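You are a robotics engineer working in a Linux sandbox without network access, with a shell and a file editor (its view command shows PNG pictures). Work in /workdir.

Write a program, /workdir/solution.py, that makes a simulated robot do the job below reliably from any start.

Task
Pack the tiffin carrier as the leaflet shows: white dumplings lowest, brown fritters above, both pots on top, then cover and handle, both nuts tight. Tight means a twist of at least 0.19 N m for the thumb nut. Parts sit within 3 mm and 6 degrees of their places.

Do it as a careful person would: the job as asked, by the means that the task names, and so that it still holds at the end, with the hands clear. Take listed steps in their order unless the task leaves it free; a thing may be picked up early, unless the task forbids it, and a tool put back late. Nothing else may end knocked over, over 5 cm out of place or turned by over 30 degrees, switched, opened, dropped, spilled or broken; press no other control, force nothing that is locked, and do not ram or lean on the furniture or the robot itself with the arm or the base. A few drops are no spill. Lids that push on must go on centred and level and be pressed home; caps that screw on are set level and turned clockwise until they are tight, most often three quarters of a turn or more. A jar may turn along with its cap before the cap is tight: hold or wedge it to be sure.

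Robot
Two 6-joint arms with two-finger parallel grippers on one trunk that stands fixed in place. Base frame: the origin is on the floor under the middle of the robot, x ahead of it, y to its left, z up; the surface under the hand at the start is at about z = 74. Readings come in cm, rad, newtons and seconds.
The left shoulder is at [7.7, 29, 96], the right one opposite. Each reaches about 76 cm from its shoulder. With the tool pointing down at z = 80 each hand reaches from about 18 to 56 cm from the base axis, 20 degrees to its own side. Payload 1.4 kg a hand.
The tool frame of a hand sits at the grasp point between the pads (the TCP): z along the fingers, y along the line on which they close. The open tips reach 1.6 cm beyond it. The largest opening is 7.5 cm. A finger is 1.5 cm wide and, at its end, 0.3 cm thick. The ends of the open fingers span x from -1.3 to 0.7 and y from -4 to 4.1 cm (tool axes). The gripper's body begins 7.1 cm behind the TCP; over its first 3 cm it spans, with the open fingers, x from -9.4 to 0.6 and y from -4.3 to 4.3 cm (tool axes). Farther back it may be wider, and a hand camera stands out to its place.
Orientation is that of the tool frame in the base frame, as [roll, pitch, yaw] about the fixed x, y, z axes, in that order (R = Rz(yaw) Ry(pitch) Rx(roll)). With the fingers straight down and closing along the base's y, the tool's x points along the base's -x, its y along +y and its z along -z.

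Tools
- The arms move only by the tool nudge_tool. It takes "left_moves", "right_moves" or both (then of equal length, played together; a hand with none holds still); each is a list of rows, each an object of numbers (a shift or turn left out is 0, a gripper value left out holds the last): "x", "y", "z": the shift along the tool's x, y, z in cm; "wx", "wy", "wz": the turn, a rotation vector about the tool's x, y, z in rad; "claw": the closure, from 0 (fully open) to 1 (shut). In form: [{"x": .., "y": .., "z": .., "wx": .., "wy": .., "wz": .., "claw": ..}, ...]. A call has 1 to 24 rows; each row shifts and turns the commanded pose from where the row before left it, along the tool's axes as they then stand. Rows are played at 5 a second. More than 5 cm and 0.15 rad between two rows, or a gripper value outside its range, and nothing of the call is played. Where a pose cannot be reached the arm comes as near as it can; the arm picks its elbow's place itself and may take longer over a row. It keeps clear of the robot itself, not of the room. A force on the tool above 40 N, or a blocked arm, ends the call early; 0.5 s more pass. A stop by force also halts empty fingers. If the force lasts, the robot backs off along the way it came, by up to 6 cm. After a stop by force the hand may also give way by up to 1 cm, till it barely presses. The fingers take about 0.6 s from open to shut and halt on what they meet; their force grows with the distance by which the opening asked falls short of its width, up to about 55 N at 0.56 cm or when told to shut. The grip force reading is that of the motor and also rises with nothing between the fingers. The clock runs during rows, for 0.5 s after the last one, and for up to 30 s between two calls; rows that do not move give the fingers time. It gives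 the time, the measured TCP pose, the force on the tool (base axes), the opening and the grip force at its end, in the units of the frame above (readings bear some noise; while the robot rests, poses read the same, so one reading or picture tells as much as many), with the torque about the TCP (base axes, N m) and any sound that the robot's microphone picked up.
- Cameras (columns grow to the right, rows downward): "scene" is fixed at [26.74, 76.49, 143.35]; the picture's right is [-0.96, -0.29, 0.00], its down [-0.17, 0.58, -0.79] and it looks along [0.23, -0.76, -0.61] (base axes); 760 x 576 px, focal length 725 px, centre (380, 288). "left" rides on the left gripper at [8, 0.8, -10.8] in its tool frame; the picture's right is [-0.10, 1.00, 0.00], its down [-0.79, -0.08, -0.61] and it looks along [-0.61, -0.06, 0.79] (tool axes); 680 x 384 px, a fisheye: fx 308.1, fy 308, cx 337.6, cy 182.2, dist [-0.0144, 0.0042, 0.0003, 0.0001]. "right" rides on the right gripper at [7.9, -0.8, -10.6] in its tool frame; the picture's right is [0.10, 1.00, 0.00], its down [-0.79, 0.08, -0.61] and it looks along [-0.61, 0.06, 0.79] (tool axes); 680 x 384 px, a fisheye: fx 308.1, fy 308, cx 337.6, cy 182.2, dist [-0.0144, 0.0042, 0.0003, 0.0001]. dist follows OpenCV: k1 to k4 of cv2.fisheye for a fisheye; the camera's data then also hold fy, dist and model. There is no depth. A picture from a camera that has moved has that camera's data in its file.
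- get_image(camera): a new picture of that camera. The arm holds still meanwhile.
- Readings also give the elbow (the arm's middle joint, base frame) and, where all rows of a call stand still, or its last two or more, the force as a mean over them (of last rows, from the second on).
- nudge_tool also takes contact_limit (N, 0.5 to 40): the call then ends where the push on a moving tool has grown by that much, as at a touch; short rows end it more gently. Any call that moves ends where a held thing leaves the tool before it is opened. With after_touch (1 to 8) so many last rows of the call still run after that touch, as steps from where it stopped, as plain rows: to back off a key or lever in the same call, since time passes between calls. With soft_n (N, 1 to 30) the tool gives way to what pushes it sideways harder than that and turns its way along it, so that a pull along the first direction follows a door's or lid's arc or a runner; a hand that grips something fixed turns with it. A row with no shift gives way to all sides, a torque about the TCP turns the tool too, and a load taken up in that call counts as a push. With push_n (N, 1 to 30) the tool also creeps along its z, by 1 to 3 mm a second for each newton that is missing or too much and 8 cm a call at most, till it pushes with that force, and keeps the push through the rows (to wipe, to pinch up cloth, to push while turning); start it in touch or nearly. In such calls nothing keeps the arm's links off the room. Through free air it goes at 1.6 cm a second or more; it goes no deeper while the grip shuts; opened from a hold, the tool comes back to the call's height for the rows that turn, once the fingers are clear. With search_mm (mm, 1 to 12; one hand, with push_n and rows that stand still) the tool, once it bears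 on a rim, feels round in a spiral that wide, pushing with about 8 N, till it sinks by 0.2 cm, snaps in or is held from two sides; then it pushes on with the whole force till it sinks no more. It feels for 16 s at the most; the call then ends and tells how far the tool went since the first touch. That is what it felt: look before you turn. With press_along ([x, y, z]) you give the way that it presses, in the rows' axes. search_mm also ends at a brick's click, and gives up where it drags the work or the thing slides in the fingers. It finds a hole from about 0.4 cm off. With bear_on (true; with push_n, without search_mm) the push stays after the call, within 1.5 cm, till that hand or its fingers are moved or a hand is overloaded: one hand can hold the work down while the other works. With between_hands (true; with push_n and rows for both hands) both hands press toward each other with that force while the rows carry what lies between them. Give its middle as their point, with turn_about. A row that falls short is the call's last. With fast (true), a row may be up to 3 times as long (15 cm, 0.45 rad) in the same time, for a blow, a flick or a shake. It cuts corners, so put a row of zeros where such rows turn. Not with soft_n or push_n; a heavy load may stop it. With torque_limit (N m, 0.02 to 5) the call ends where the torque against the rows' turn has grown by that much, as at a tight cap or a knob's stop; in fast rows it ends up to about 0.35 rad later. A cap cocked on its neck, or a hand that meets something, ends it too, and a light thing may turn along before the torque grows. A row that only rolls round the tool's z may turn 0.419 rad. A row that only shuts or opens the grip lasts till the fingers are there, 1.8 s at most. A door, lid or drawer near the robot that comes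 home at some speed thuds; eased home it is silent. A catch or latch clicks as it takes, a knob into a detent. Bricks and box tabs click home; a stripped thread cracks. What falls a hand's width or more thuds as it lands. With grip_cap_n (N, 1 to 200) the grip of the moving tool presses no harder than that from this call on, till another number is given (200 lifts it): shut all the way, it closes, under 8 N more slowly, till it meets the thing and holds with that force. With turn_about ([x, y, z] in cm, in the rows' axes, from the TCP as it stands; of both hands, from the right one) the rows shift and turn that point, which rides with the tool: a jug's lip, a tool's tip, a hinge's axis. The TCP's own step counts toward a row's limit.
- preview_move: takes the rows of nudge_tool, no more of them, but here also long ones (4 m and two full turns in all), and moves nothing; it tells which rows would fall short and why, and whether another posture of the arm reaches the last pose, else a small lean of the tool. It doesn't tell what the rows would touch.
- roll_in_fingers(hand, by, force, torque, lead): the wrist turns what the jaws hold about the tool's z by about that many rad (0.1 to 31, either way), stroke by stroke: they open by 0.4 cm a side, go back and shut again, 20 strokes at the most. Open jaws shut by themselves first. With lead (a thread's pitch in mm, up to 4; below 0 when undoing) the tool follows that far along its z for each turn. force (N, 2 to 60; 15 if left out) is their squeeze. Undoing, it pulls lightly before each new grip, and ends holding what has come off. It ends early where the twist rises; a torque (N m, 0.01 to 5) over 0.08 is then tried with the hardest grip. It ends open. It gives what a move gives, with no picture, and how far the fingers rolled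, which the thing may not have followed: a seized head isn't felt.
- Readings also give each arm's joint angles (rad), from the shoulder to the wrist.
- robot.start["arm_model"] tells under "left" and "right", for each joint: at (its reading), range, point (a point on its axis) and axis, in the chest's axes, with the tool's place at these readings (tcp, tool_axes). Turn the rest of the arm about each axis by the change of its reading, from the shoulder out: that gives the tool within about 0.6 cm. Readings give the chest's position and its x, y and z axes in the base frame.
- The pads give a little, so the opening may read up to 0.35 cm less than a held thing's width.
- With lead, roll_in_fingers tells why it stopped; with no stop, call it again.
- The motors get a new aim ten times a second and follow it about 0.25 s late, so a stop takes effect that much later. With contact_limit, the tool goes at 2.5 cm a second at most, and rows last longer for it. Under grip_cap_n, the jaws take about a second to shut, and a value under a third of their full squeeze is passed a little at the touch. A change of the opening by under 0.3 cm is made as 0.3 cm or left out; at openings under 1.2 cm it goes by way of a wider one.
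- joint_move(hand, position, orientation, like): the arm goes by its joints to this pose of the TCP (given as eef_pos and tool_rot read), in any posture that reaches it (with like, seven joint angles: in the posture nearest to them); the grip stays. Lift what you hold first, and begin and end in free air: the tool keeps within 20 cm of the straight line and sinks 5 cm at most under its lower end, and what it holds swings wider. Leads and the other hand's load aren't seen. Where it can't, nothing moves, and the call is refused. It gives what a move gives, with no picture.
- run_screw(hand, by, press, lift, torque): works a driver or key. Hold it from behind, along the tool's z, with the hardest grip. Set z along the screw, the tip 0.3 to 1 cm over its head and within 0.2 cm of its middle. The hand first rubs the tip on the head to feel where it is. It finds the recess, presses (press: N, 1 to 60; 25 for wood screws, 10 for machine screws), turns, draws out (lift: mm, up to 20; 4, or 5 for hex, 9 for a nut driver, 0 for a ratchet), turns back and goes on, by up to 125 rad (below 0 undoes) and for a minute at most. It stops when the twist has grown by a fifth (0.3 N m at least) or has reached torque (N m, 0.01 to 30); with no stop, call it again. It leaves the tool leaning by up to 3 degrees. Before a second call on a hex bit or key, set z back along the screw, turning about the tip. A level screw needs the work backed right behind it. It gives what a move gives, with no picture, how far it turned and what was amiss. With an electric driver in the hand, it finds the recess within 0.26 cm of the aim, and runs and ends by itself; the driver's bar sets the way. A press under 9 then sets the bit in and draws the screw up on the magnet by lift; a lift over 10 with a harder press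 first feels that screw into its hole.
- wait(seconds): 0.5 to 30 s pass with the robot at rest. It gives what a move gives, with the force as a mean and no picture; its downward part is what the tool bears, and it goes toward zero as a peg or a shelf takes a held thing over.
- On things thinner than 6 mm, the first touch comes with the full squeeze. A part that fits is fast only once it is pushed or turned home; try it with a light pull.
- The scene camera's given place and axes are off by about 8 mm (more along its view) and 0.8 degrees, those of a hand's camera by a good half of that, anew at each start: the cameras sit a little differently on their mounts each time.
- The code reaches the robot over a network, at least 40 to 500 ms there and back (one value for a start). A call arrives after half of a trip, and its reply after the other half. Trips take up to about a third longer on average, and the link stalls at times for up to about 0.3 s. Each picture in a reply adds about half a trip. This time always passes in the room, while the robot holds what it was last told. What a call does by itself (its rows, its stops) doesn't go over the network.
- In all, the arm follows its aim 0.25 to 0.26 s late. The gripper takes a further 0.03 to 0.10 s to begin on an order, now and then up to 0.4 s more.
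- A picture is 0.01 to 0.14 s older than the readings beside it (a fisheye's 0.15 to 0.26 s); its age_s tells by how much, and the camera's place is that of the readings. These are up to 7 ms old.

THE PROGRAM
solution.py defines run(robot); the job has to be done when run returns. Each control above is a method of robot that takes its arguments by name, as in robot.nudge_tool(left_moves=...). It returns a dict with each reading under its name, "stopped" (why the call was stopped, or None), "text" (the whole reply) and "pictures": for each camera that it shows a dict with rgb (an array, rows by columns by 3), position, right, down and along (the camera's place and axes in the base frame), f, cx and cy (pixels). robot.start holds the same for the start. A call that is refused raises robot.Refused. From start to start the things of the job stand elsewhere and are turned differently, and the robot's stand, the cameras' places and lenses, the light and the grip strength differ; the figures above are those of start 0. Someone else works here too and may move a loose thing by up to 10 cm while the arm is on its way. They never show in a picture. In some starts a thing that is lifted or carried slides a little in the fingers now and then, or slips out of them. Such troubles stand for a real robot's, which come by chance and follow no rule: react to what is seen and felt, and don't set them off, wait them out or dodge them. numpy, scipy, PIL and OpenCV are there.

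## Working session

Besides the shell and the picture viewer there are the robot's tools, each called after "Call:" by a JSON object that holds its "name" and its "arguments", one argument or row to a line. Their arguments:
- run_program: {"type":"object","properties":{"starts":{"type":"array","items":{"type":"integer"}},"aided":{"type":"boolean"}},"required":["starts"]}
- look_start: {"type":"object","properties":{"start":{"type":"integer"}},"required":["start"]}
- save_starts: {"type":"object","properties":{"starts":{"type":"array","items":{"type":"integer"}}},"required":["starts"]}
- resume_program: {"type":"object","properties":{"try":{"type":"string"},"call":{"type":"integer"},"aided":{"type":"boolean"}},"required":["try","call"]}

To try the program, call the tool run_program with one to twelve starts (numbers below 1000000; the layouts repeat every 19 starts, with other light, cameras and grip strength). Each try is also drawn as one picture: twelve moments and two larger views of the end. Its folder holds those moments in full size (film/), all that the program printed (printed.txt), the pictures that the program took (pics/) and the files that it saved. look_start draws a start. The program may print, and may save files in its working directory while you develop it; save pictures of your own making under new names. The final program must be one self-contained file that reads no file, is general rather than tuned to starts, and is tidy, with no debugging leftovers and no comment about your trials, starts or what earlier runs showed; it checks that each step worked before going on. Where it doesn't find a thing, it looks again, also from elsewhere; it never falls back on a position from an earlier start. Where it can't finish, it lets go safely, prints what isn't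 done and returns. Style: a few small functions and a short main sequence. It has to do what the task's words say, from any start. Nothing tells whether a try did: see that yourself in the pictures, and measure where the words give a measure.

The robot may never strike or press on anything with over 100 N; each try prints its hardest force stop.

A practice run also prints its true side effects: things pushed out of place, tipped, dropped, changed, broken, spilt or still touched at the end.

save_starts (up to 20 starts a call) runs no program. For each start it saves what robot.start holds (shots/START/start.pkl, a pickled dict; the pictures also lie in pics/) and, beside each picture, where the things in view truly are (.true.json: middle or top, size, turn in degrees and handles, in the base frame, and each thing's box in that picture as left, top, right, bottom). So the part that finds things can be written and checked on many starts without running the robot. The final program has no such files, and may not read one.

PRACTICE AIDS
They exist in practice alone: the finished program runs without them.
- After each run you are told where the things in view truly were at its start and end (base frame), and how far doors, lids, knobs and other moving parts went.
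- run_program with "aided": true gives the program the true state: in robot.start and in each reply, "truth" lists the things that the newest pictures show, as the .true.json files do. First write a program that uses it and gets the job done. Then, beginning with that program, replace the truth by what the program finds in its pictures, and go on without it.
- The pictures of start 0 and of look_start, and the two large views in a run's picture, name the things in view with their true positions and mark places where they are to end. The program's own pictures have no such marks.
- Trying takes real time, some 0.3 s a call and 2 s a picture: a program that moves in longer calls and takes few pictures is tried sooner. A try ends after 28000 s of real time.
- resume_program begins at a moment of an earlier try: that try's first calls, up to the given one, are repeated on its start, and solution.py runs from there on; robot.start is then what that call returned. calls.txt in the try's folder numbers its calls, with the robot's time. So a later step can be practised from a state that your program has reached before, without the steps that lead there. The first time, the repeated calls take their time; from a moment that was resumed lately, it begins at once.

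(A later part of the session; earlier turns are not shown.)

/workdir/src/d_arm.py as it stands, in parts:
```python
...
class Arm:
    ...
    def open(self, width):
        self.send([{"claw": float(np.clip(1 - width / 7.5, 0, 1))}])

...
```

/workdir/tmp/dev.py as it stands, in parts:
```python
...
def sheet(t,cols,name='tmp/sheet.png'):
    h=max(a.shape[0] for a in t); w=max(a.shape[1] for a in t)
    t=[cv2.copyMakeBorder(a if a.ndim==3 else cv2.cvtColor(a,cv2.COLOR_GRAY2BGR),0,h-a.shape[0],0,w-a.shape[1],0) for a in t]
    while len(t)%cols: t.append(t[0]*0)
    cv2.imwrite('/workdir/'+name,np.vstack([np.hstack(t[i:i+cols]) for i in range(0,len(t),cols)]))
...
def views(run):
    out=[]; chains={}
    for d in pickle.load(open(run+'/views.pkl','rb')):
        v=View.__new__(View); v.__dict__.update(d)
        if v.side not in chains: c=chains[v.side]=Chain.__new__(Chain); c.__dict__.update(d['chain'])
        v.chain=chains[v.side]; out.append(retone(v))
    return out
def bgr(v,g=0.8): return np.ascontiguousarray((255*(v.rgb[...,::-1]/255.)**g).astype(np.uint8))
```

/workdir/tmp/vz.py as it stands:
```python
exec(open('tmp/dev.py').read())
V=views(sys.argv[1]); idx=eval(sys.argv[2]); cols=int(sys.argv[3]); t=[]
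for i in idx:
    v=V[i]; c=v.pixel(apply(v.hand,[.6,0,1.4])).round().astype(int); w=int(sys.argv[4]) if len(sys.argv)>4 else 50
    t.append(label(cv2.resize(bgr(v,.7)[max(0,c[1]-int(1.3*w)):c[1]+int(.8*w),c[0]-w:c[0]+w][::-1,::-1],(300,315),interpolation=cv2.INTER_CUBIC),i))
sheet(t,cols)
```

```bash
cd /workdir; cut -c1-220 runs/033_start0/out.txt | head -68
```

```text
5 0 [ 64.87 -19.14  89.78] [-0.07 -0.09] F [0.7, -0.7, -0.1] M [-0.04, -0.08, 0.14] g 15.7 lag [ 0.3  0.7 -1.3  3.2  1.5  1.1]
snap 0 call 7 main right [ 64.22 -19.09  91.36] w 2.59 [('tiffin ca', [64.8, -10.7, 82.5], -89.0, 0)]
12 1 [ 64.84 -19.25  89.78] [-0.09 -0.11] F [4.6, 0.5, -0.3] M [-0.09, 0.06, 0.14] g 16.3 lag [ 0.3  0.9 -1.3  3.   2.   1.2]
17 2 [ 64.78 -19.33  89.78] [-0.09 -0.11] F [-2.6, -2.0, 0.3] M [-0.21, -0.08, 0.11] g 16.2 lag [ 0.4  0.8 -1.1  2.8  1.6  1. ]
22 3 [ 64.88 -19.31  89.78] [0.08 0.1 ] F [3.9, 0.5, 2.1] M [0.03, 0.15, 0.11] g 16.6 lag [ 0.3  0.8 -1.1  2.5  2.1  1. ]
28 4 [ 64.74 -19.39  89.78] [-0.14 -0.17] F [0.0, -0.4, 0.5] M [-0.13, -0.06, 0.09] g 16.1 lag [ 0.5  0.8 -1.3  3.2  1.9  1. ]
34 5 [ 64.79 -19.37  89.78] [0.04 0.05] F [-9.3, -2.3, 0.6] M [-0.13, -0.18, 0.12] g 16.2 lag [ 0.2  0.5 -0.6  2.2  1.5  0.8]
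40 6 [ 64.78 -19.47  89.78] [-0.07 -0.08] F [-2.6, -1.6, -0.1] M [-0.04, -0.1, 0.06] g 16.2 lag [ 0.4  0.8 -1.   2.5  1.9  0.8]
46 7 [ 64.69 -19.59  89.78] [-0.14 -0.17] F [1.8, 1.6, 2.2] M [-0.09, 0.12, -0.04] g 16.6 lag [ 0.4  0.8 -1.2  2.5  2.   0.7]
52 8 [ 64.56 -19.62  89.78] [-0.1  -0.12] F [1.8, 1.2, 0.0] M [-0.12, 0.03, 0.13] g 16.6 lag [ 0.5  0.7 -0.7  2.   1.9  0.9]
snap 1 call 54 main right [ 64.08 -19.6   91.45] w 2.59 [('tiffin ca', [64.7, -11.0, 82.5], -90.0, 0)]
60 9 [ 64.47 -19.64  89.78] [-0.07 -0.08] F [-3.4, -1.3, -0.4] M [-0.07, -0.14, 0.1] g 16.5 lag [ 0.4  0.8 -1.   2.5  2.   1.1]
66 10 [ 64.43 -19.67  89.78] [-0.04 -0.05] F [1.5, 0.3, 0.4] M [-0.06, -0.1, 0.06] g 16.2 lag [ 0.4  0.7 -0.9  2.4  1.9  1.1]
72 11 [ 64.57 -19.77  89.78] [0.01 0.01] F [6.7, 4.0, -0.1] M [-0.19, 0.09, 0.18] g 16.4 lag [ 0.3  0.8 -0.9  2.2  2.2  0.8]
78 12 [ 64.52 -19.64  89.78] [0.06 0.08] F [-2.2, -0.9, 3.5] M [0.08, 0.17, 0.14] g 16.1 lag [ 0.3  0.9 -1.2  2.2  2.3  1.1]
84 13 [ 64.5  -19.61  89.78] [0.01 0.01] F [-9.2, -2.2, -0.1] M [0.02, -0.2, 0.1] g 16.2 lag [ 0.4  0.7 -0.7  2.2  1.8  0.6]
90 14 [ 64.44 -19.72  89.78] [-0.11 -0.13] F [-4.2, -1.8, 0.0] M [-0.06, -0.15, 0.06] g 16.2 lag [ 0.4  0.6 -0.5  1.8  1.5  0.6]
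95 15 [ 64.42 -19.75  89.78] [-0.04 -0.04] F [4.1, 0.8, 2.1] M [-0.25, 0.09, 0.12] g 16.7 lag [ 0.5  0.7 -0.7  2.   2.1  0.8]
99 16 [ 64.43 -19.88  89.78] [-0.08 -0.1 ] F [3.2, -0.2, -0.2] M [-0.01, -0.15, 0.17] g 16.3 lag [ 0.3  0.7 -0.5  1.8  1.8  0.7]
snap 2 call 101 main right [ 63.63 -19.85  91.77] w 2.56 [('tiffin ca', [64.7, -11.3, 82.5], -91.0, 0)]
107 17 [ 64.36 -19.9   89.78] [-0.05 -0.07] F [-3.7, -1.2, -0.1] M [-0.04, -0.12, 0.09] g 15.6 lag [ 0.4  0.7 -0.6  1.7  1.9  0.5]
112 18 [ 64.4  -19.97  89.78] [-0.03 -0.03] F [-0.1, -1.0, 1.1] M [-0.03, 0.07, 0.15] g 16.3 lag [ 0.3  0.7 -0.8  2.3  1.6  0.6]
118 19 [ 64.31 -20.02  89.78] [-0.09 -0.11] F [5.4, 1.4, 0.3] M [-0.2, 0.07, 0.14] g 16.4 lag [ 0.4  0.8 -0.6  1.8  2.2  1. ]
123 20 [ 64.37 -20.09  89.78] [-0.01 -0.01] F [-0.9, -0.5, -0.3] M [-0.12, -0.12, 0.15] g 16.6 lag [ 0.4  0.7 -0.7  2.2  2.3  1.1]
128 21 [ 64.35 -20.08  89.78] [-0. -0.] F [-8.5, -1.1, 0.4] M [-0.07, -0.2, 0.15] g 16.3 lag [ 0.2  0.6 -0.5  1.7  1.8  0.7]
134 22 [ 64.33 -20.11  89.78] [-0.03 -0.04] F [-2.6, -0.8, -0.5] M [-0.1, -0.09, 0.06] g 16.7 lag [ 0.5  0.6 -0.7  2.2  2.1  1.2]
139 23 [ 64.35 -20.15  89.78] [-0.02 -0.02] F [-0.9, -0.4, -1.0] M [-0.03, -0.06, 0.13] g 16.5 lag [ 0.2  0.7 -0.4  1.4  2.1  0.8]
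144 24 [ 64.36 -20.19  89.78] [-0.03 -0.03] F [0.2, -0.1, 0.5] M [-0.1, -0.09, 0.08] g 16.2 lag [ 0.3  0.6 -0.2  1.2  2.1  0.6]
snap 3 call 146 main right [ 63.69 -20.13  91.47] w 2.56 [('tiffin ca', [64.7, -11.6, 82.5], -91.0, 0)]
151 25 [ 64.38 -20.21  89.78] [0. 0.] F [6.2, 3.2, 0.3] M [-0.14, 0.08, 0.01] g 16.3 lag [ 0.2  0.7 -0.3  1.4  1.7  0.3]
snap 4 call 154 main right [ 63.59 -20.29  91.68] w 3.68 [('tiffin ca', [64.7, -11.6, 82.5], -91.0, 0)]
KEPT s9.pkl at call 155
3 1.2 [0.01 0.04 0.08] F [-3.2, -1.2, 0.1] M [-0.08, -0.08, 0.1] g 55.1 lag [ 0.4  0.4 -0.8  1.1  1.8  1.1]
```

```bash
cd /workdir; python3 tmp/vz.py runs/033_start0 "[0,1,2,3,4]" 5 40 && tail -12 runs/033_start0/trace.txt
```

```text
141 play/line r 9 [ 63.6 -20.6  93.1] lag [-0.15 -0.24  0.3 ] [-0.1 -0.2 -0.1] F [-13.3, 0.7, -0.2] M [-0.02, -0.12, -0.12] w 3.65 0.0
142 play/line r 1 [ 63.88 -20.71  92.82] lag [-0.05 -0.41  0.22] [-0.2 -0.2  0. ] F [-3.4, 0.2, 0.7] M [0.01, -0.05, -0.03] w 3.65 0.0
143 shut/main r 1 [ 63.77 -20.61  92.85] lag [-0.16 -0.31  0.25] [0.  0.2 0.4] F [7.0, -1.2, 0.8] M [0.02, 0.05, 0.12] w 2.56 16.2
144 play/line r 8 [ 63.38 -19.9   92.95] lag [0.27 0.33 0.74] [ 0.7 -1.2  1.8] F [0.2, -0.1, 0.5] M [-0.1, -0.09, 0.08] w 2.56 16.2
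147 open/main r 1 [ 63.38 -20.21  92.99] lag [0.27 0.02 0.78] [ 0.3 -1.4  0.9] F [-1.3, -0.2, -0.3] M [0.04, -0.12, 0.1] w 3.65 0.1
148 play/line r 9 [ 63.78 -20.76  93.1 ] lag [ 0.03 -0.38  0.3 ] [-0.1 -0.5 -0.1] F [-11.9, 1.9, -0.3] M [-0.11, -0.21, -0.02] w 3.65 0.0
149 play/line r 1 [ 63.78 -20.71  92.95] lag [ 0.02 -0.51  0.35] [-0.3 -0.4  0. ] F [-7.5, -0.2, 0.2] M [0.03, -0.01, 0.04] w 3.65 0.1
150 shut/main r 1 [ 63.7  -20.67  93.  ] lag [-0.06 -0.47  0.4 ] [-0.1 -0.2  0.1] F [-0.6, 0.2, 1.6] M [-0.04, 0.08, 0.01] w 2.59 16.1
151 play/line r 8 [ 63.31 -19.89  93.22] lag [0.3  0.31 0.87] [ 0.9 -1.6  1.5] F [6.2, 3.2, 0.3] M [-0.14, 0.08, 0.01] w 2.56 16.3
152 open/main r 1 [ 63.28 -20.06  93.18] lag [0.27 0.14 0.83] [ 0.6 -1.5  1. ] F [-0.8, -0.2, 1.1] M [0.06, -0.11, 0.07] w 3.68 0.1
156 shut/main r 1 [ 63.24 -19.92  93.14] lag [0.23 0.28 0.79] [ 0.5 -1.5  1.1] F [0.0, 0.3, 0.9] M [0.02, 0.01, 0.03] w 2.53 55.0
157 play/line r 1 [ 63.24 -19.83  93.21] lag [0.   0.04 0.1 ] [-0.  -0.3  1.7] F [-3.2, -1.2, 0.1] M [-0.08, -0.08, 0.1] w 2.53 55.1
```

View /workdir/tmp/sheet.png

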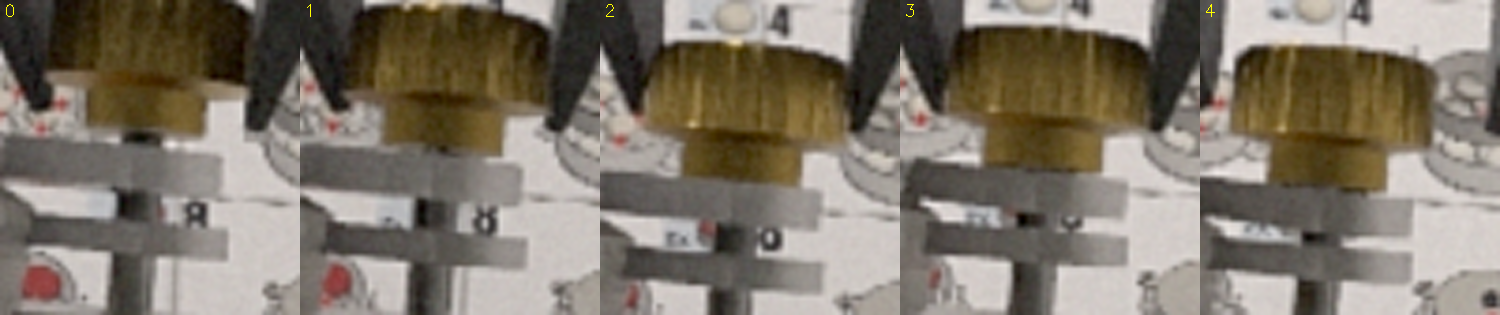

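```bash
cd /workdir; python3 - <<'EOF'
exec(open('tmp/dev.py').read())
V=views('runs/033_start0')
for v in V: print([(t['name'][:10],t['centre'],t['tilt'],t.get('foot_top_z')) for t in v.truth if any(k in t['name'] for k in('handle','cover','nut','two'))])
print({k:v for k,v in [t for t in V[-1].truth if 'handle' in t['name']][0].items()})
sheet([np.ascontiguousarray(cv2.resize(bgr(V[i])[::-1,::-1][130:384,0:420],None,fx=2,fy=2,interpolation=cv2.INTER_CUBIC)) for i in (0,4)],2)
EOF
cat start0/pics/000_scene.json | head -c 600
```

```text
[('two-well t', [64.8, -10.7, 86.3], 0, [84.0, 88.6]), ('carrier co', [64.9, -10.8, 89.8], 0, [88.6, 91.0]), ('carrying h', [64.8, -10.6, 92.2], 0, [89.4, 95.0])]
[('two-well t', [64.7, -11.1, 86.3], 0, [84.0, 88.6]), ('carrier co', [64.8, -11.1, 89.8], 0, [88.6, 91.0]), ('carrying h', [64.7, -11.0, 92.2], 0, [89.4, 95.0])]
[('two-well t', [64.7, -11.4, 86.3], 0, [84.0, 88.6]), ('carrier co', [64.8, -11.4, 89.8], 0, [88.6, 91.0]), ('carrying h', [64.6, -11.3, 92.2], 0, [89.4, 95.0])]
[('two-well t', [64.7, -11.6, 86.3], 0, [84.0, 88.6]), ('carrier co', [64.8, -11.7, 89.8], 0, [88.6, 91.0]), ('carrying h', [64.5, -11.7, 92.2], 3, [89.1, 95.3])]
[('two-well t', [64.7, -11.7, 86.3], 0, [84.0, 88.6]), ('carrier co', [64.8, -11.7, 89.8], 0, [88.6, 91.0]), ('carrying h', [64.5, -11.7, 92.3], 3, [89.1, 95.4])]
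{'name': 'carrying handle', 'centre': [64.5, -11.7, 92.3], 'size': [19.0, 3.2, 5.6], 'yaw': 89.0, 'tilt': 3, 'foot_top_z': [89.1, 95.4]}
{"position": [26.74, 76.49, 143.35], "right": [-0.9582, -0.2861, 0.0], "down": [-0.1742, 0.5834, -0.7933], "along": [0.227, -0.7601, -0.6089], "f": 725.1, "cx": 380.0, "cy": 288.0, "age_s": 0.114}
```

View /workdir/tmp/sheet.png

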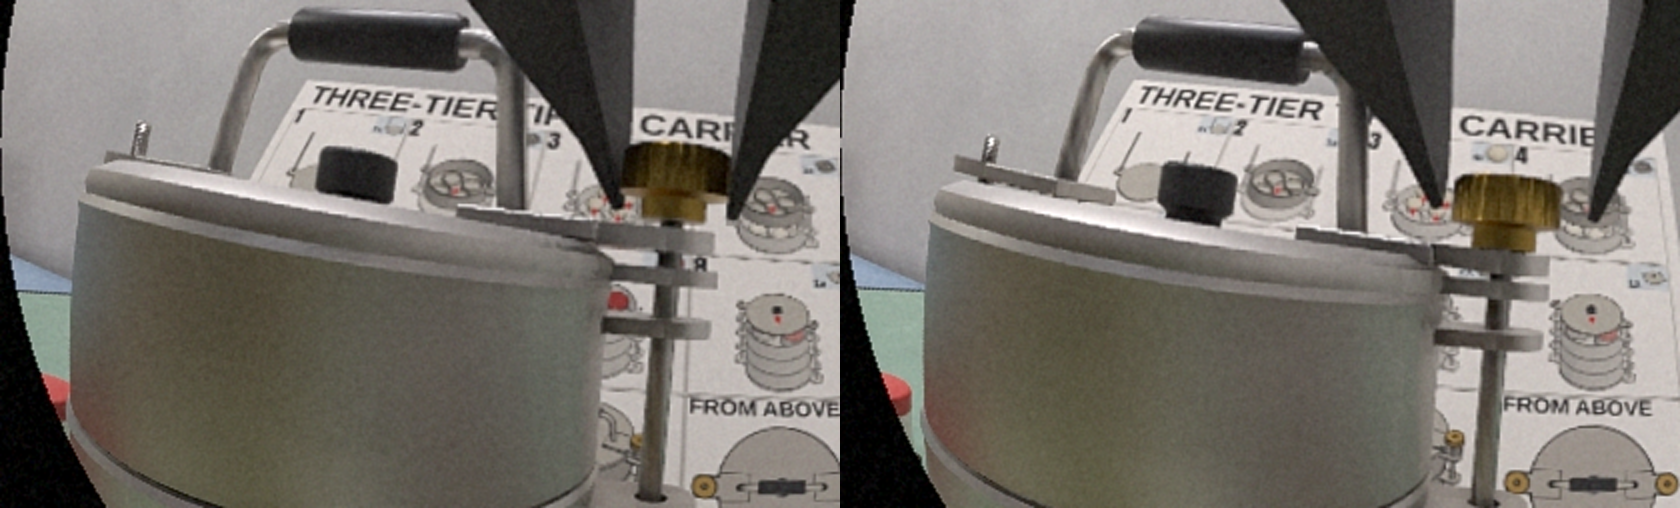

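```bash
cd /workdir; ls; ls src tmp; wc -l src/*.py; cat src/a_geometry.py src/b_edges.py
```

```text
old
pics
runs
shots
solution.py
src
start0
tmp
src:
a_geometry.py
b_edges.py
c_calib.py
d_arm.py
e_plan.py
g_act.py
z_exp.py

tmp:
ba.py
ba2.py
ba3.py
cal0.pkl
dev.py
err0.pkl
fake.py
leaf.png
lib.py
meas.py
mk.py
mk.sh
nuts.png
sc0.png
sc1.png
sc2.png
sc3.png
sc4.png
sheet.png
sheet.py
t1.py
t10.py
t11.py
t12.py
t13.py
t14.py
t15.py
t16.py
t17.py
t18.py
t19.py
t2.py
t20.py
t21.py
t22.py
t23.py
t24.py
t25.py
t26.py
t27.py
t28.py
t29.py
t3.py
t30.py
t4.py
t5.py
t6.py
t7.py
t8.py
t9.py
tune.py
vs.py
vz.py
x10.py
x11.py
x12.py
x13.py
x14.py
x5.py
x6.py
x7.py
x8.py
x9.py
  241 src/a_geometry.py
  175 src/b_edges.py
  106 src/c_calib.py
  126 src/d_arm.py
  164 src/e_plan.py
  260 src/g_act.py
   72 src/z_exp.py
 1144 total
"""Packs the three-tier tiffin carrier. Lengths are in cm, in the robot's base frame."""
import cv2
import numpy as np
from scipy.spatial import cKDTree
from scipy.spatial.transform import Rotation

UP = np.array([0.0, 0.0, 1.0])
ROD = 8.4       # from the carrier's middle to each rod


# ---------------------------------------------------------------- geometry

def rot(v):
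    return cv2.Rodrigues(np.asarray(v, float))[0]


def rotvec(R):
    return Rotation.from_matrix(R).as_rotvec()


def norm(v):
    return np.linalg.norm(v, axis=-1)


def unit(v):
    return np.asarray(v, float) / (norm(v)[..., None] + 1e-12)


def pose(p=(0, 0, 0), R=np.eye(3)):
    T = np.eye(4)
    T[:3, :3], T[:3, 3] = R, p
    return T


def inv(T):
    return pose(-T[:3, :3].T @ T[:3, 3], T[:3, :3].T)


def apply(T, p):
    return np.asarray(p, float) @ T[:3, :3].T + T[:3, 3]


def step(x):
    """The pose that a shift and a rotation vector stand for."""
    return pose(x[:3], rot(x[3:]))


def twist(T):
    return np.r_[T[:3, 3], rotvec(T[:3, :3])]


def moved(T, shift):
    return pose(shift) @ T


def squared_up(M):
    u, _, vt = np.linalg.svd(M)
    return u @ vt


def yawed(degrees):
    return rot(UP * np.radians(degrees))


def toward(degrees):
    return yawed(degrees)[:, 0]


def bearing(v):
    return np.degrees(np.arctan2(v[1], v[0]))


def wrap(degrees, period=360):
    return (degrees + period / 2) % period - period / 2


def tilt(T):
    return np.degrees(np.arccos(np.clip(T[2, 2], -1, 1)))


def aim(heading, lean, roll=0.0):
    """Tool axes: the fingers lean from straight down toward a heading and are then rolled."""
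    return yawed(heading) @ rot([0, -np.radians(lean), 0]) @ np.diag([-1.0, 1, -1]) @ yawed(roll)


class Chain:
    """An arm's kinematics, with the errors that lie between its motors and its hand."""

    JOINTS = [0, 1, 3, 4, 5, 6]
    FLEX = np.radians([0.04, 0.04, 0.04, 0.4, 0.4, 0.4])    # per N m
    PLAY = np.radians(0.1)
    STIFFNESS = np.array([80, 80, 80, 10, 10, 10.0])        # of the motors, N m per rad
    TIP = np.array([0.03, 0.05, -0.2])                      # the pads' middle in the tool frame

    def __init__(self, start, side):
        model = start["arm_model"][side]
        chest = pose(start["chest position"], squared_up(np.array(start["chest axes"]).T))
        self.at = np.array(model["at"])[self.JOINTS]
        self.limits = np.array(model["range"])[self.JOINTS]
        self.points = apply(chest, np.array(model["point"])[self.JOINTS])
        self.axes = unit(np.array(model["axis"])[self.JOINTS] @ chest[:3, :3].T)
        self.home = chest @ pose(model["tcp"], squared_up(np.array(model["tool_axes"]).T))
        self.base = self.points[0]
        self.camera = inv(read_pose(start, side)) @ camera_pose(start["pictures"][side])
        self.errors = np.zeros(15)      # joint offsets, shift of the base, camera mount
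        self.level = np.eye(4)          # sets the arm's own frame upright on the table
        self.mass, self.centre = 0.0, np.zeros(3)   # of the load: kg, and its place in the tool frame

    def links(self, q):
        """The tool's pose, and a point on each joint's axis and its direction."""
        R, t, points, axes = np.eye(3), np.zeros(3), [], []
        for p, a, angle in zip(self.points, self.axes, q - self.at):
            points.append(R @ p + t)
            axes.append(R @ a)
            R = R @ rot(a * angle)
            t = points[-1] - R @ p
        return pose(t, R) @ self.home, np.array(points), np.array(axes)

    def fk(self, q):
        return self.links(q)[0]

    def ik(self, T, q=None):
        """The motor angles at which the tool reads T, or None."""
        if q is None:
            swing = np.radians(bearing(T[:3, 3] - self.base)) * self.axes[0][2]
            q = np.array([swing, 0.7, 1.2, 0.5, 1.57, 0.0])
        weight = np.array([1, 1, 1, 20, 20, 20.0])
        for _ in range(30):
            now, points, axes = self.links(q)
            miss = weight * np.r_[T[:3, 3] - now[:3, 3], rotvec(T[:3, :3] @ now[:3, :3].T)]
            if np.abs(miss).max() < 0.003:
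                return q
            J = np.c_[np.cross(axes, now[:3, 3] - points), axes].T * weight[:, None]
            change = np.linalg.solve(J.T @ J + 0.05 * np.eye(6), J.T @ miss)
            q = np.clip(q + change / max(1, np.abs(change).max() / 0.5), *self.limits.T)
        return None

    @staticmethod
    def torque(links, mass, place, last=5):
        """The torque of a weight on each joint."""
        return -0.0981 * mass * (np.cross(place - links[1], UP) * links[2]).sum(1) * (np.arange(6) <= last)

    def sag(self, q):
        """How far the arm's weight and its load bend each joint beyond its motor."""
        T, points, _ = links = self.links(q)
        weights = [(1.2, points[1:3].mean(0), 1), (1.0, points[2:4].mean(0), 2), (0.5, points[4], 3),
                   (0.9, apply(T, [-4, 0, -12])), (self.mass, apply(T, self.centre))]
        torque = sum(self.torque(links, *weight) for weight in weights)
        return self.FLEX * torque + self.PLAY * np.tanh(torque / 0.02)

    def droop(self, q, mass=None):
        """How far the load, or another mass in its place, turns each motor from its command."""
        links = self.links(q)
        return self.torque(links, self.mass if mass is None else mass, apply(links[0], self.centre)) / self.STIFFNESS

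    def flange(self, bent):
        return self.level @ moved(self.fk(bent + self.errors[:6]), self.errors[6:9])

    def hand(self, bent):
        """The true pose of the grasp point at these link angles."""
        return self.flange(bent) @ pose(Chain.TIP)

    def eye(self, bent):
        """The true pose of the hand's camera, and how it follows the joints and the errors."""
        T, points, axes = self.links(bent + self.errors[:6])
        T = T @ self.camera @ step(self.errors[9:])
        R = T[:3, :3]
        joints = np.c_[np.cross(axes, T[:3, 3] - points) @ R, axes @ R].T
        return self.level @ moved(T, self.errors[6:9]), np.c_[joints, np.r_[R.T, np.zeros((3, 3))], np.eye(6)]

    def motors(self, T, near=None):
        """The motor angles that bring the true grasp point to T, or None."""
        q = self.ik(moved(inv(self.level) @ T @ pose(-Chain.TIP), -self.errors[6:9]),
                    None if near is None else near + self.errors[:6])
        if q is None:
            return None
        q = q - self.errors[:6]
        q = q - self.sag(q)
        return q if np.all((q > self.limits[:, 0]) & (q < self.limits[:, 1])) else None


def read_pose(reply, side):
    return pose(reply[side + "_eef_pos"], Rotation.from_euler("xyz", reply[side + "_tool_rot"]).as_matrix())


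def camera_pose(picture):
    return pose(picture["position"], squared_up(np.array([picture[k] for k in ("right", "down", "along")]).T))


class View:
    """A picture of a hand's fisheye camera, and where it was taken from."""

    def __init__(self, picture, chain, bent, opening):
        self.rgb, self.chain, self.bent, self.opening = picture["rgb"], chain, bent, opening
        self.f, self.centre, self.k = picture["f"], np.array([picture["cx"], picture["cy"]]), picture["dist"]
        self.slack = np.zeros(6)
        self.update()
        self.mask = self.clear()
        lab = cv2.cvtColor(cv2.GaussianBlur(self.rgb.astype(np.float32) / 255, (0, 0), 0.6), cv2.COLOR_RGB2Lab)
        self.tones = np.dstack([lab[..., 0], 1.5 * cv2.GaussianBlur(lab[..., 1:], (0, 0), 0.6)])

    def update(self):
        self.T, self.jacobian = self.chain.eye(self.bent + self.slack)
        self.hand = self.chain.hand(self.bent + self.slack)

    def bend(self, angle):
        k, s = self.k, angle * angle
        return angle * (1 + s * (k[0] + s * (k[1] + s * (k[2] + s * k[3]))))

    def lens(self, p):
        r = np.hypot(p[..., 0], p[..., 1]) + 1e-9
        return self.centre + p[..., :2] * (self.f * self.bend(np.arctan2(r, p[..., 2])) / r)[..., None]

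    def pixel(self, p):
        return self.lens(apply(inv(self.T), p))

    def ray(self, pixel):
        d = (np.asarray(pixel, float) - self.centre) / self.f
        r = norm(d) + 1e-9
        angle = r
        for _ in range(4):
            angle = angle + r - self.bend(angle)
        d = np.concatenate([d * (np.sin(angle) / r)[..., None], np.cos(angle)[..., None]], -1)
        return d @ self.T[:3, :3].T

    def on_level(self, pixel, z):
        d = self.ray(pixel)
        return self.T[:3, 3] + d * ((z - self.T[2, 3]) / d[..., 2])[..., None]

    def clear(self):
        """Mask of the pixels that show the room, not the hand."""
        mask = np.zeros(self.rgb.shape[:2], np.uint8)
        cv2.circle(mask, tuple(self.centre.round().astype(int)), int(1.07 * self.f), 1, -1)
        y = self.opening / 2
        solids = [[(0.7, s * (y - 0.1), 1.7), (0.7, s * (y + 0.4), 1.7), (-0.6, s * (y - 0.1), 1.7),
                   (0.7, s * (y + 2.3), -3.6), (0.7, s * (y + 2.3), -8), (-8, s * (y - 0.1), -8)] for s in (1, -1)]
        solids.append([(x, y, z) for x in (0.7, -2) for y in (-4.6, 0, 4.6) for z in (-4.8, -12)])
        for solid in solids:
            corners = self.pixel(apply(self.hand, solid))
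            cv2.fillConvexPoly(mask, cv2.convexHull(corners.round().astype(np.int32)), 0)
        return mask


# ---------------------------------------------------------------- outlines of the things
# An outline has one row a point: place, tangent, and the sign of its edge (0: either way).

def ring(r, z, at=(0, 0), n=48, arc=(0, 360), sign=0):
    a = np.radians(arc[0] + (np.arange(n) + 0.5) / n * (arc[1] - arc[0]))
    out = np.c_[np.cos(a), np.sin(a), 0 * a]
    return np.c_[[*at, z] + r * out, np.cross(UP, out), np.full(n, sign)]


def stroke(a, b, n=4, sign=0):
    a, b = np.array(a, float), np.array(b, float)
    return np.c_[a + (np.arange(n)[:, None] + 0.5) / n * (b - a), np.tile(unit(b - a), (n, 1)), np.full(n, sign)]


def facing(outline, eye, slope=0.0):
    """The part of a level outline whose outer side, rising inward by a slope, is turned to the eye."""
    normal = np.cross(outline[:, 3:6], UP) + slope * UP
    return outline[(normal * unit(eye - outline[:, :3])).sum(1) > 0.05]


def flanks(a, b, r, eye, n=4, sign=0):
    """The two edges of a round bar."""
    lines = np.r_[stroke(a, b, n, sign), stroke(b, a, n, sign)]
    sight = np.cross(lines[:, 3:6], eye - lines[:, :3])
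    slant = np.minimum(r / norm(sight), 1)[:, None]
    lines[:, :3] += r * (np.sqrt(1 - slant ** 2) * unit(sight) + slant * unit(np.cross(sight, lines[:, 3:6])))
    return lines


def both(outline):
    """An outline, and the same turned half round."""
    return np.r_[outline, outline * [-1, -1, 1, -1, -1, 1, 1]]


def past(outline, eye, r, low, high):
    """The part of an outline that a tube round the z axis does not hide."""
    p, d = outline[:, :3], eye - outline[:, :3]
    a, b, c = (d[:, :2] ** 2).sum(1), (p[:, :2] * d[:, :2]).sum(1), (p[:, :2] ** 2).sum(1) - r * r
    root = np.sqrt(np.maximum(b * b - a * c, 0))
    t = np.array([-b - root, -b + root]) / a
    z = p[:, 2] + t * d[:, 2]
    return outline[~((root > 0) & (t > 0) & (t < 1) & (z > low) & (z < high)).any(0)]


def lugs(z, half=1.1, end=9.52, corner=1.0):
    x = end - corner
    return both(np.r_[stroke([7.2, -half, z], [x, -half, z]), stroke([x, half, z], [7.2, half, z]),
                      ring(corner, z, (x, corner - half), 4, (-90, 0)), ring(corner, z, (x, half - corner), 4, (0, 90)),
                      stroke([end, -0.4, z], [end, 0.4, z], 2)])


def eyelets(top, low, eye):
    return np.r_[lugs(top), facing(lugs(low), eye), both(ring(0.38, top, (ROD, 0), 12))]


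def clipped(outline):
    """A disc's edge without the stretches where its lugs join it."""
    return outline[abs(outline[:, 1]) > 1.5]


def tier_outline(eye):
    return np.r_[ring(6.76, 4.55, n=72), facing(ring(7.08, 4.36, n=72), eye, 1), facing(ring(7, 0.05, n=72), eye),
                 flanks([0, 0, 0.4], [0, 0, 4.2], 6.99, eye, 6), past(eyelets(3.72, 3.33, eye), eye, 7.05, 0, 4.55)]


def rods_outline(eye, low=1.0):
    return np.concatenate([flanks([x, 0, low], [x, 0, 16.7], 0.27, eye, int(34 - 2 * low)) for x in (ROD, -ROD)])


def carrier_outline(eye):
    return np.r_[clipped(ring(7.06, 0.6, n=72)), lugs(0.6, 1.27, 9.52, 0.8), rods_outline(eye)]


def cover_outline(eye):
    return np.r_[clipped(ring(7, 0.56, n=72)), facing(clipped(ring(7.03, 0.08, n=72)), eye), eyelets(0.4, 0, eye),
                 ring(1.035, 2.35, n=16), facing(ring(1.035, 1.28, n=16), eye), flanks([0, 0, 1.4], [0, 0, 2.2], 1.05, eye, 2)]


def handle_outline(eye):
    def feet(z):
        corners = [(6.8, 1.15), (6.8, 1.6), (3.6, 1.6), (3.6, -1.6), (6.8, -1.6), (6.8, -1.15)]
        return both(np.concatenate([stroke([*a, z], [*b, z], n) for a, b, n in zip(corners, corners[1:], (2, 5, 6, 5, 2))]))
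    bow = [(4.57, 0.6), (4.38, 2.1), (4.19, 3.6), (3.93, 4.46), (3.1, 4.74)]
    bows = [flanks([s * a, 0, b], [s * c, 0, d], 0.38, eye, 3) for (a, b), (c, d) in zip(bow, bow[1:]) for s in (1, -1)]
    end = ring(0.74, 2.6 * np.sign(eye[0]), (4.77, 0), 12)[:, [2, 1, 0, 5, 4, 3, 6]]
    return np.concatenate([eyelets(0.46, 0, eye), feet(0.41), facing(feet(0), eye), *bows, end,
                           flanks([-2.6, 0, 4.77], [2.6, 0, 4.77], 0.775, eye, 10)])


def drum(r, low, high, eye, n=32):
    ends = [ring(r, z, n=n) if open_to_view else facing(ring(r, z, n=n), eye)
            for z, open_to_view in ((high, eye[2] > high), (low, eye[2] < low))]
    return np.concatenate(ends + [flanks([0, 0, low], [0, 0, high], r, eye, 2)])


def pot_outline(eye):
    return np.r_[drum(2.44, 2.7, 3.57, eye), facing(ring(2.35, 0.1, n=16), eye), flanks([0, 0, 0.2], [0, 0, 2.4], 2.35, eye)]


def nut_outline(eye):
    hub = np.r_[facing(ring(0.72, 0, n=16), eye), flanks([0, 0, 0], [0, 0, 0.46], 0.72, eye, 2)]
    return np.r_[drum(1.29, 0.46, 1.6, eye, 32), past(np.r_[hub, ring(0.27, 1.6, n=8)], eye, 1.29, 0.46, 1.6)]


def ball_outline(eye):
    sight = eye - [0, 0, 1.65]
    slant = 1.75 / norm(sight)
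    R = Rotation.align_vectors([sight], [UP])[0].as_matrix()
    o = ring(1.75 * np.sqrt(1 - slant ** 2), 1.75 * slant, n=40)
    return np.c_[o[:, :3] @ R.T + [0, 0, 1.65], o[:, 3:6] @ R.T, o[:, 6]]


# ---------------------------------------------------------------- fitting outlines to edges

def sample(image, pixel):
    flat = pixel.reshape(-1, pixel.shape[-2], 2).astype(np.float32)
    return cv2.remap(image, flat, None, cv2.INTER_LINEAR).reshape(pixel.shape[:-1] + image.shape[2:])


def edges(view, points, tangents, signs, reach):
    """For points of an outline: pixel, normal, offset of the best edge along it, and its strength.

    A sign of +1 asks for an edge that is brighter on the outline's left side, seen from the camera."""
    at = view.pixel(points)
    along = unit(view.pixel(points + 0.01 * tangents) - at)
    normal = np.c_[along[:, 1], -along[:, 0]]
    steps = np.arange(-reach - 1, reach + 1.01, 0.5)
    line = at[:, None] + steps[:, None] * normal[:, None]
    profile = sum(sample(view.tones, line + k * along[:, None]) for k in (-1, 0, 1)) / 3
    slope = profile[:, 2:] - profile[:, :-2]
    power = np.where(signs[:, None] == 0, norm(slope), np.maximum(0, slope[..., 0] * signs[:, None]))
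    middle, offsets = power[:, 1:-1], steps[2:-2]
    peaks = (middle >= power[:, :-2]) & (middle >= power[:, 2:])
    best = (peaks * np.sqrt(middle) * np.exp(-(offsets / reach) ** 2)).argmax(1)
    a, b, c = (power[np.arange(len(at)), best + k] for k in (0, 1, 2))
    offset = offsets[best] + 0.5 * np.clip((a - c) / (2 * (a - 2 * b + c) - 1e-6), -0.5, 0.5)
    return at, normal, offset, b * peaks[np.arange(len(at)), best]


def trace(shape, T, view, reach):
    """Offsets of the edges near an outline at T, their strengths, and how they follow the pose."""
    o = shape(apply(inv(T), view.T[:3, 3]))
    points = apply(T, o[:, :3])
    at, normal, offset, strength = edges(view, points, o[:, 3:6] @ T[:3, :3].T, o[:, 6], reach)
    slope = np.stack([((view.pixel(points + 1e-3 * e) - at) * normal).sum(1) / 1e-3 for e in T[:3, :3].T], 1)
    shown = sample(view.mask, at[None])[0] == 1
    return offset[shown], strength[shown], np.c_[slope, np.cross(o[:, :3], slope)][shown]


def fit(shape, guess, views, spread, reaches=(8, 5, 3, 2, 2), start=np.zeros(6)):
    """The pose that lays an outline on the views' edges, and the share of it that finds one.

    The spread tells how far it may lie from the guess: along its axes in cm, then about them in degrees."""
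    spread = np.r_[spread[:3], np.radians(spread[3:])]
    T, prior = guess @ step(start * spread), spread ** -2.0
    for reach in reaches:
        offset, strength, J = map(np.concatenate, zip(*(trace(shape, T, view, reach) for view in views)))
        x, away = np.zeros(6), twist(inv(guess) @ T)
        for _ in range(6):
            weight = np.clip(strength / 4 - 0.3, 0, 1) / (1 + ((offset - J @ x) / (0.3 * reach)) ** 2) * 4 / reach ** 2
            x = np.linalg.solve(J.T @ (J * weight[:, None]) + np.diag(prior), J.T @ (weight * offset) - prior * away)
        T = T @ step(x)
    return T, ((abs(offset - J @ x) < 1) & (strength > 2.5)).sum() / max(len(offset), 20)


def search(shape, guess, views, spread, enough=0.75, tries=16):
    """The best of fits from several starts."""
    found = []
    for start in np.r_[np.zeros((1, 6)), np.random.default_rng(0).normal(size=(tries - 1, 6))]:
        found.append(fit(shape, guess, views, spread, (12, 8, 5, 3, 2, 2), start))
        if found[-1][1] > enough:
            break
    return max(found, key=lambda f: f[1])
```

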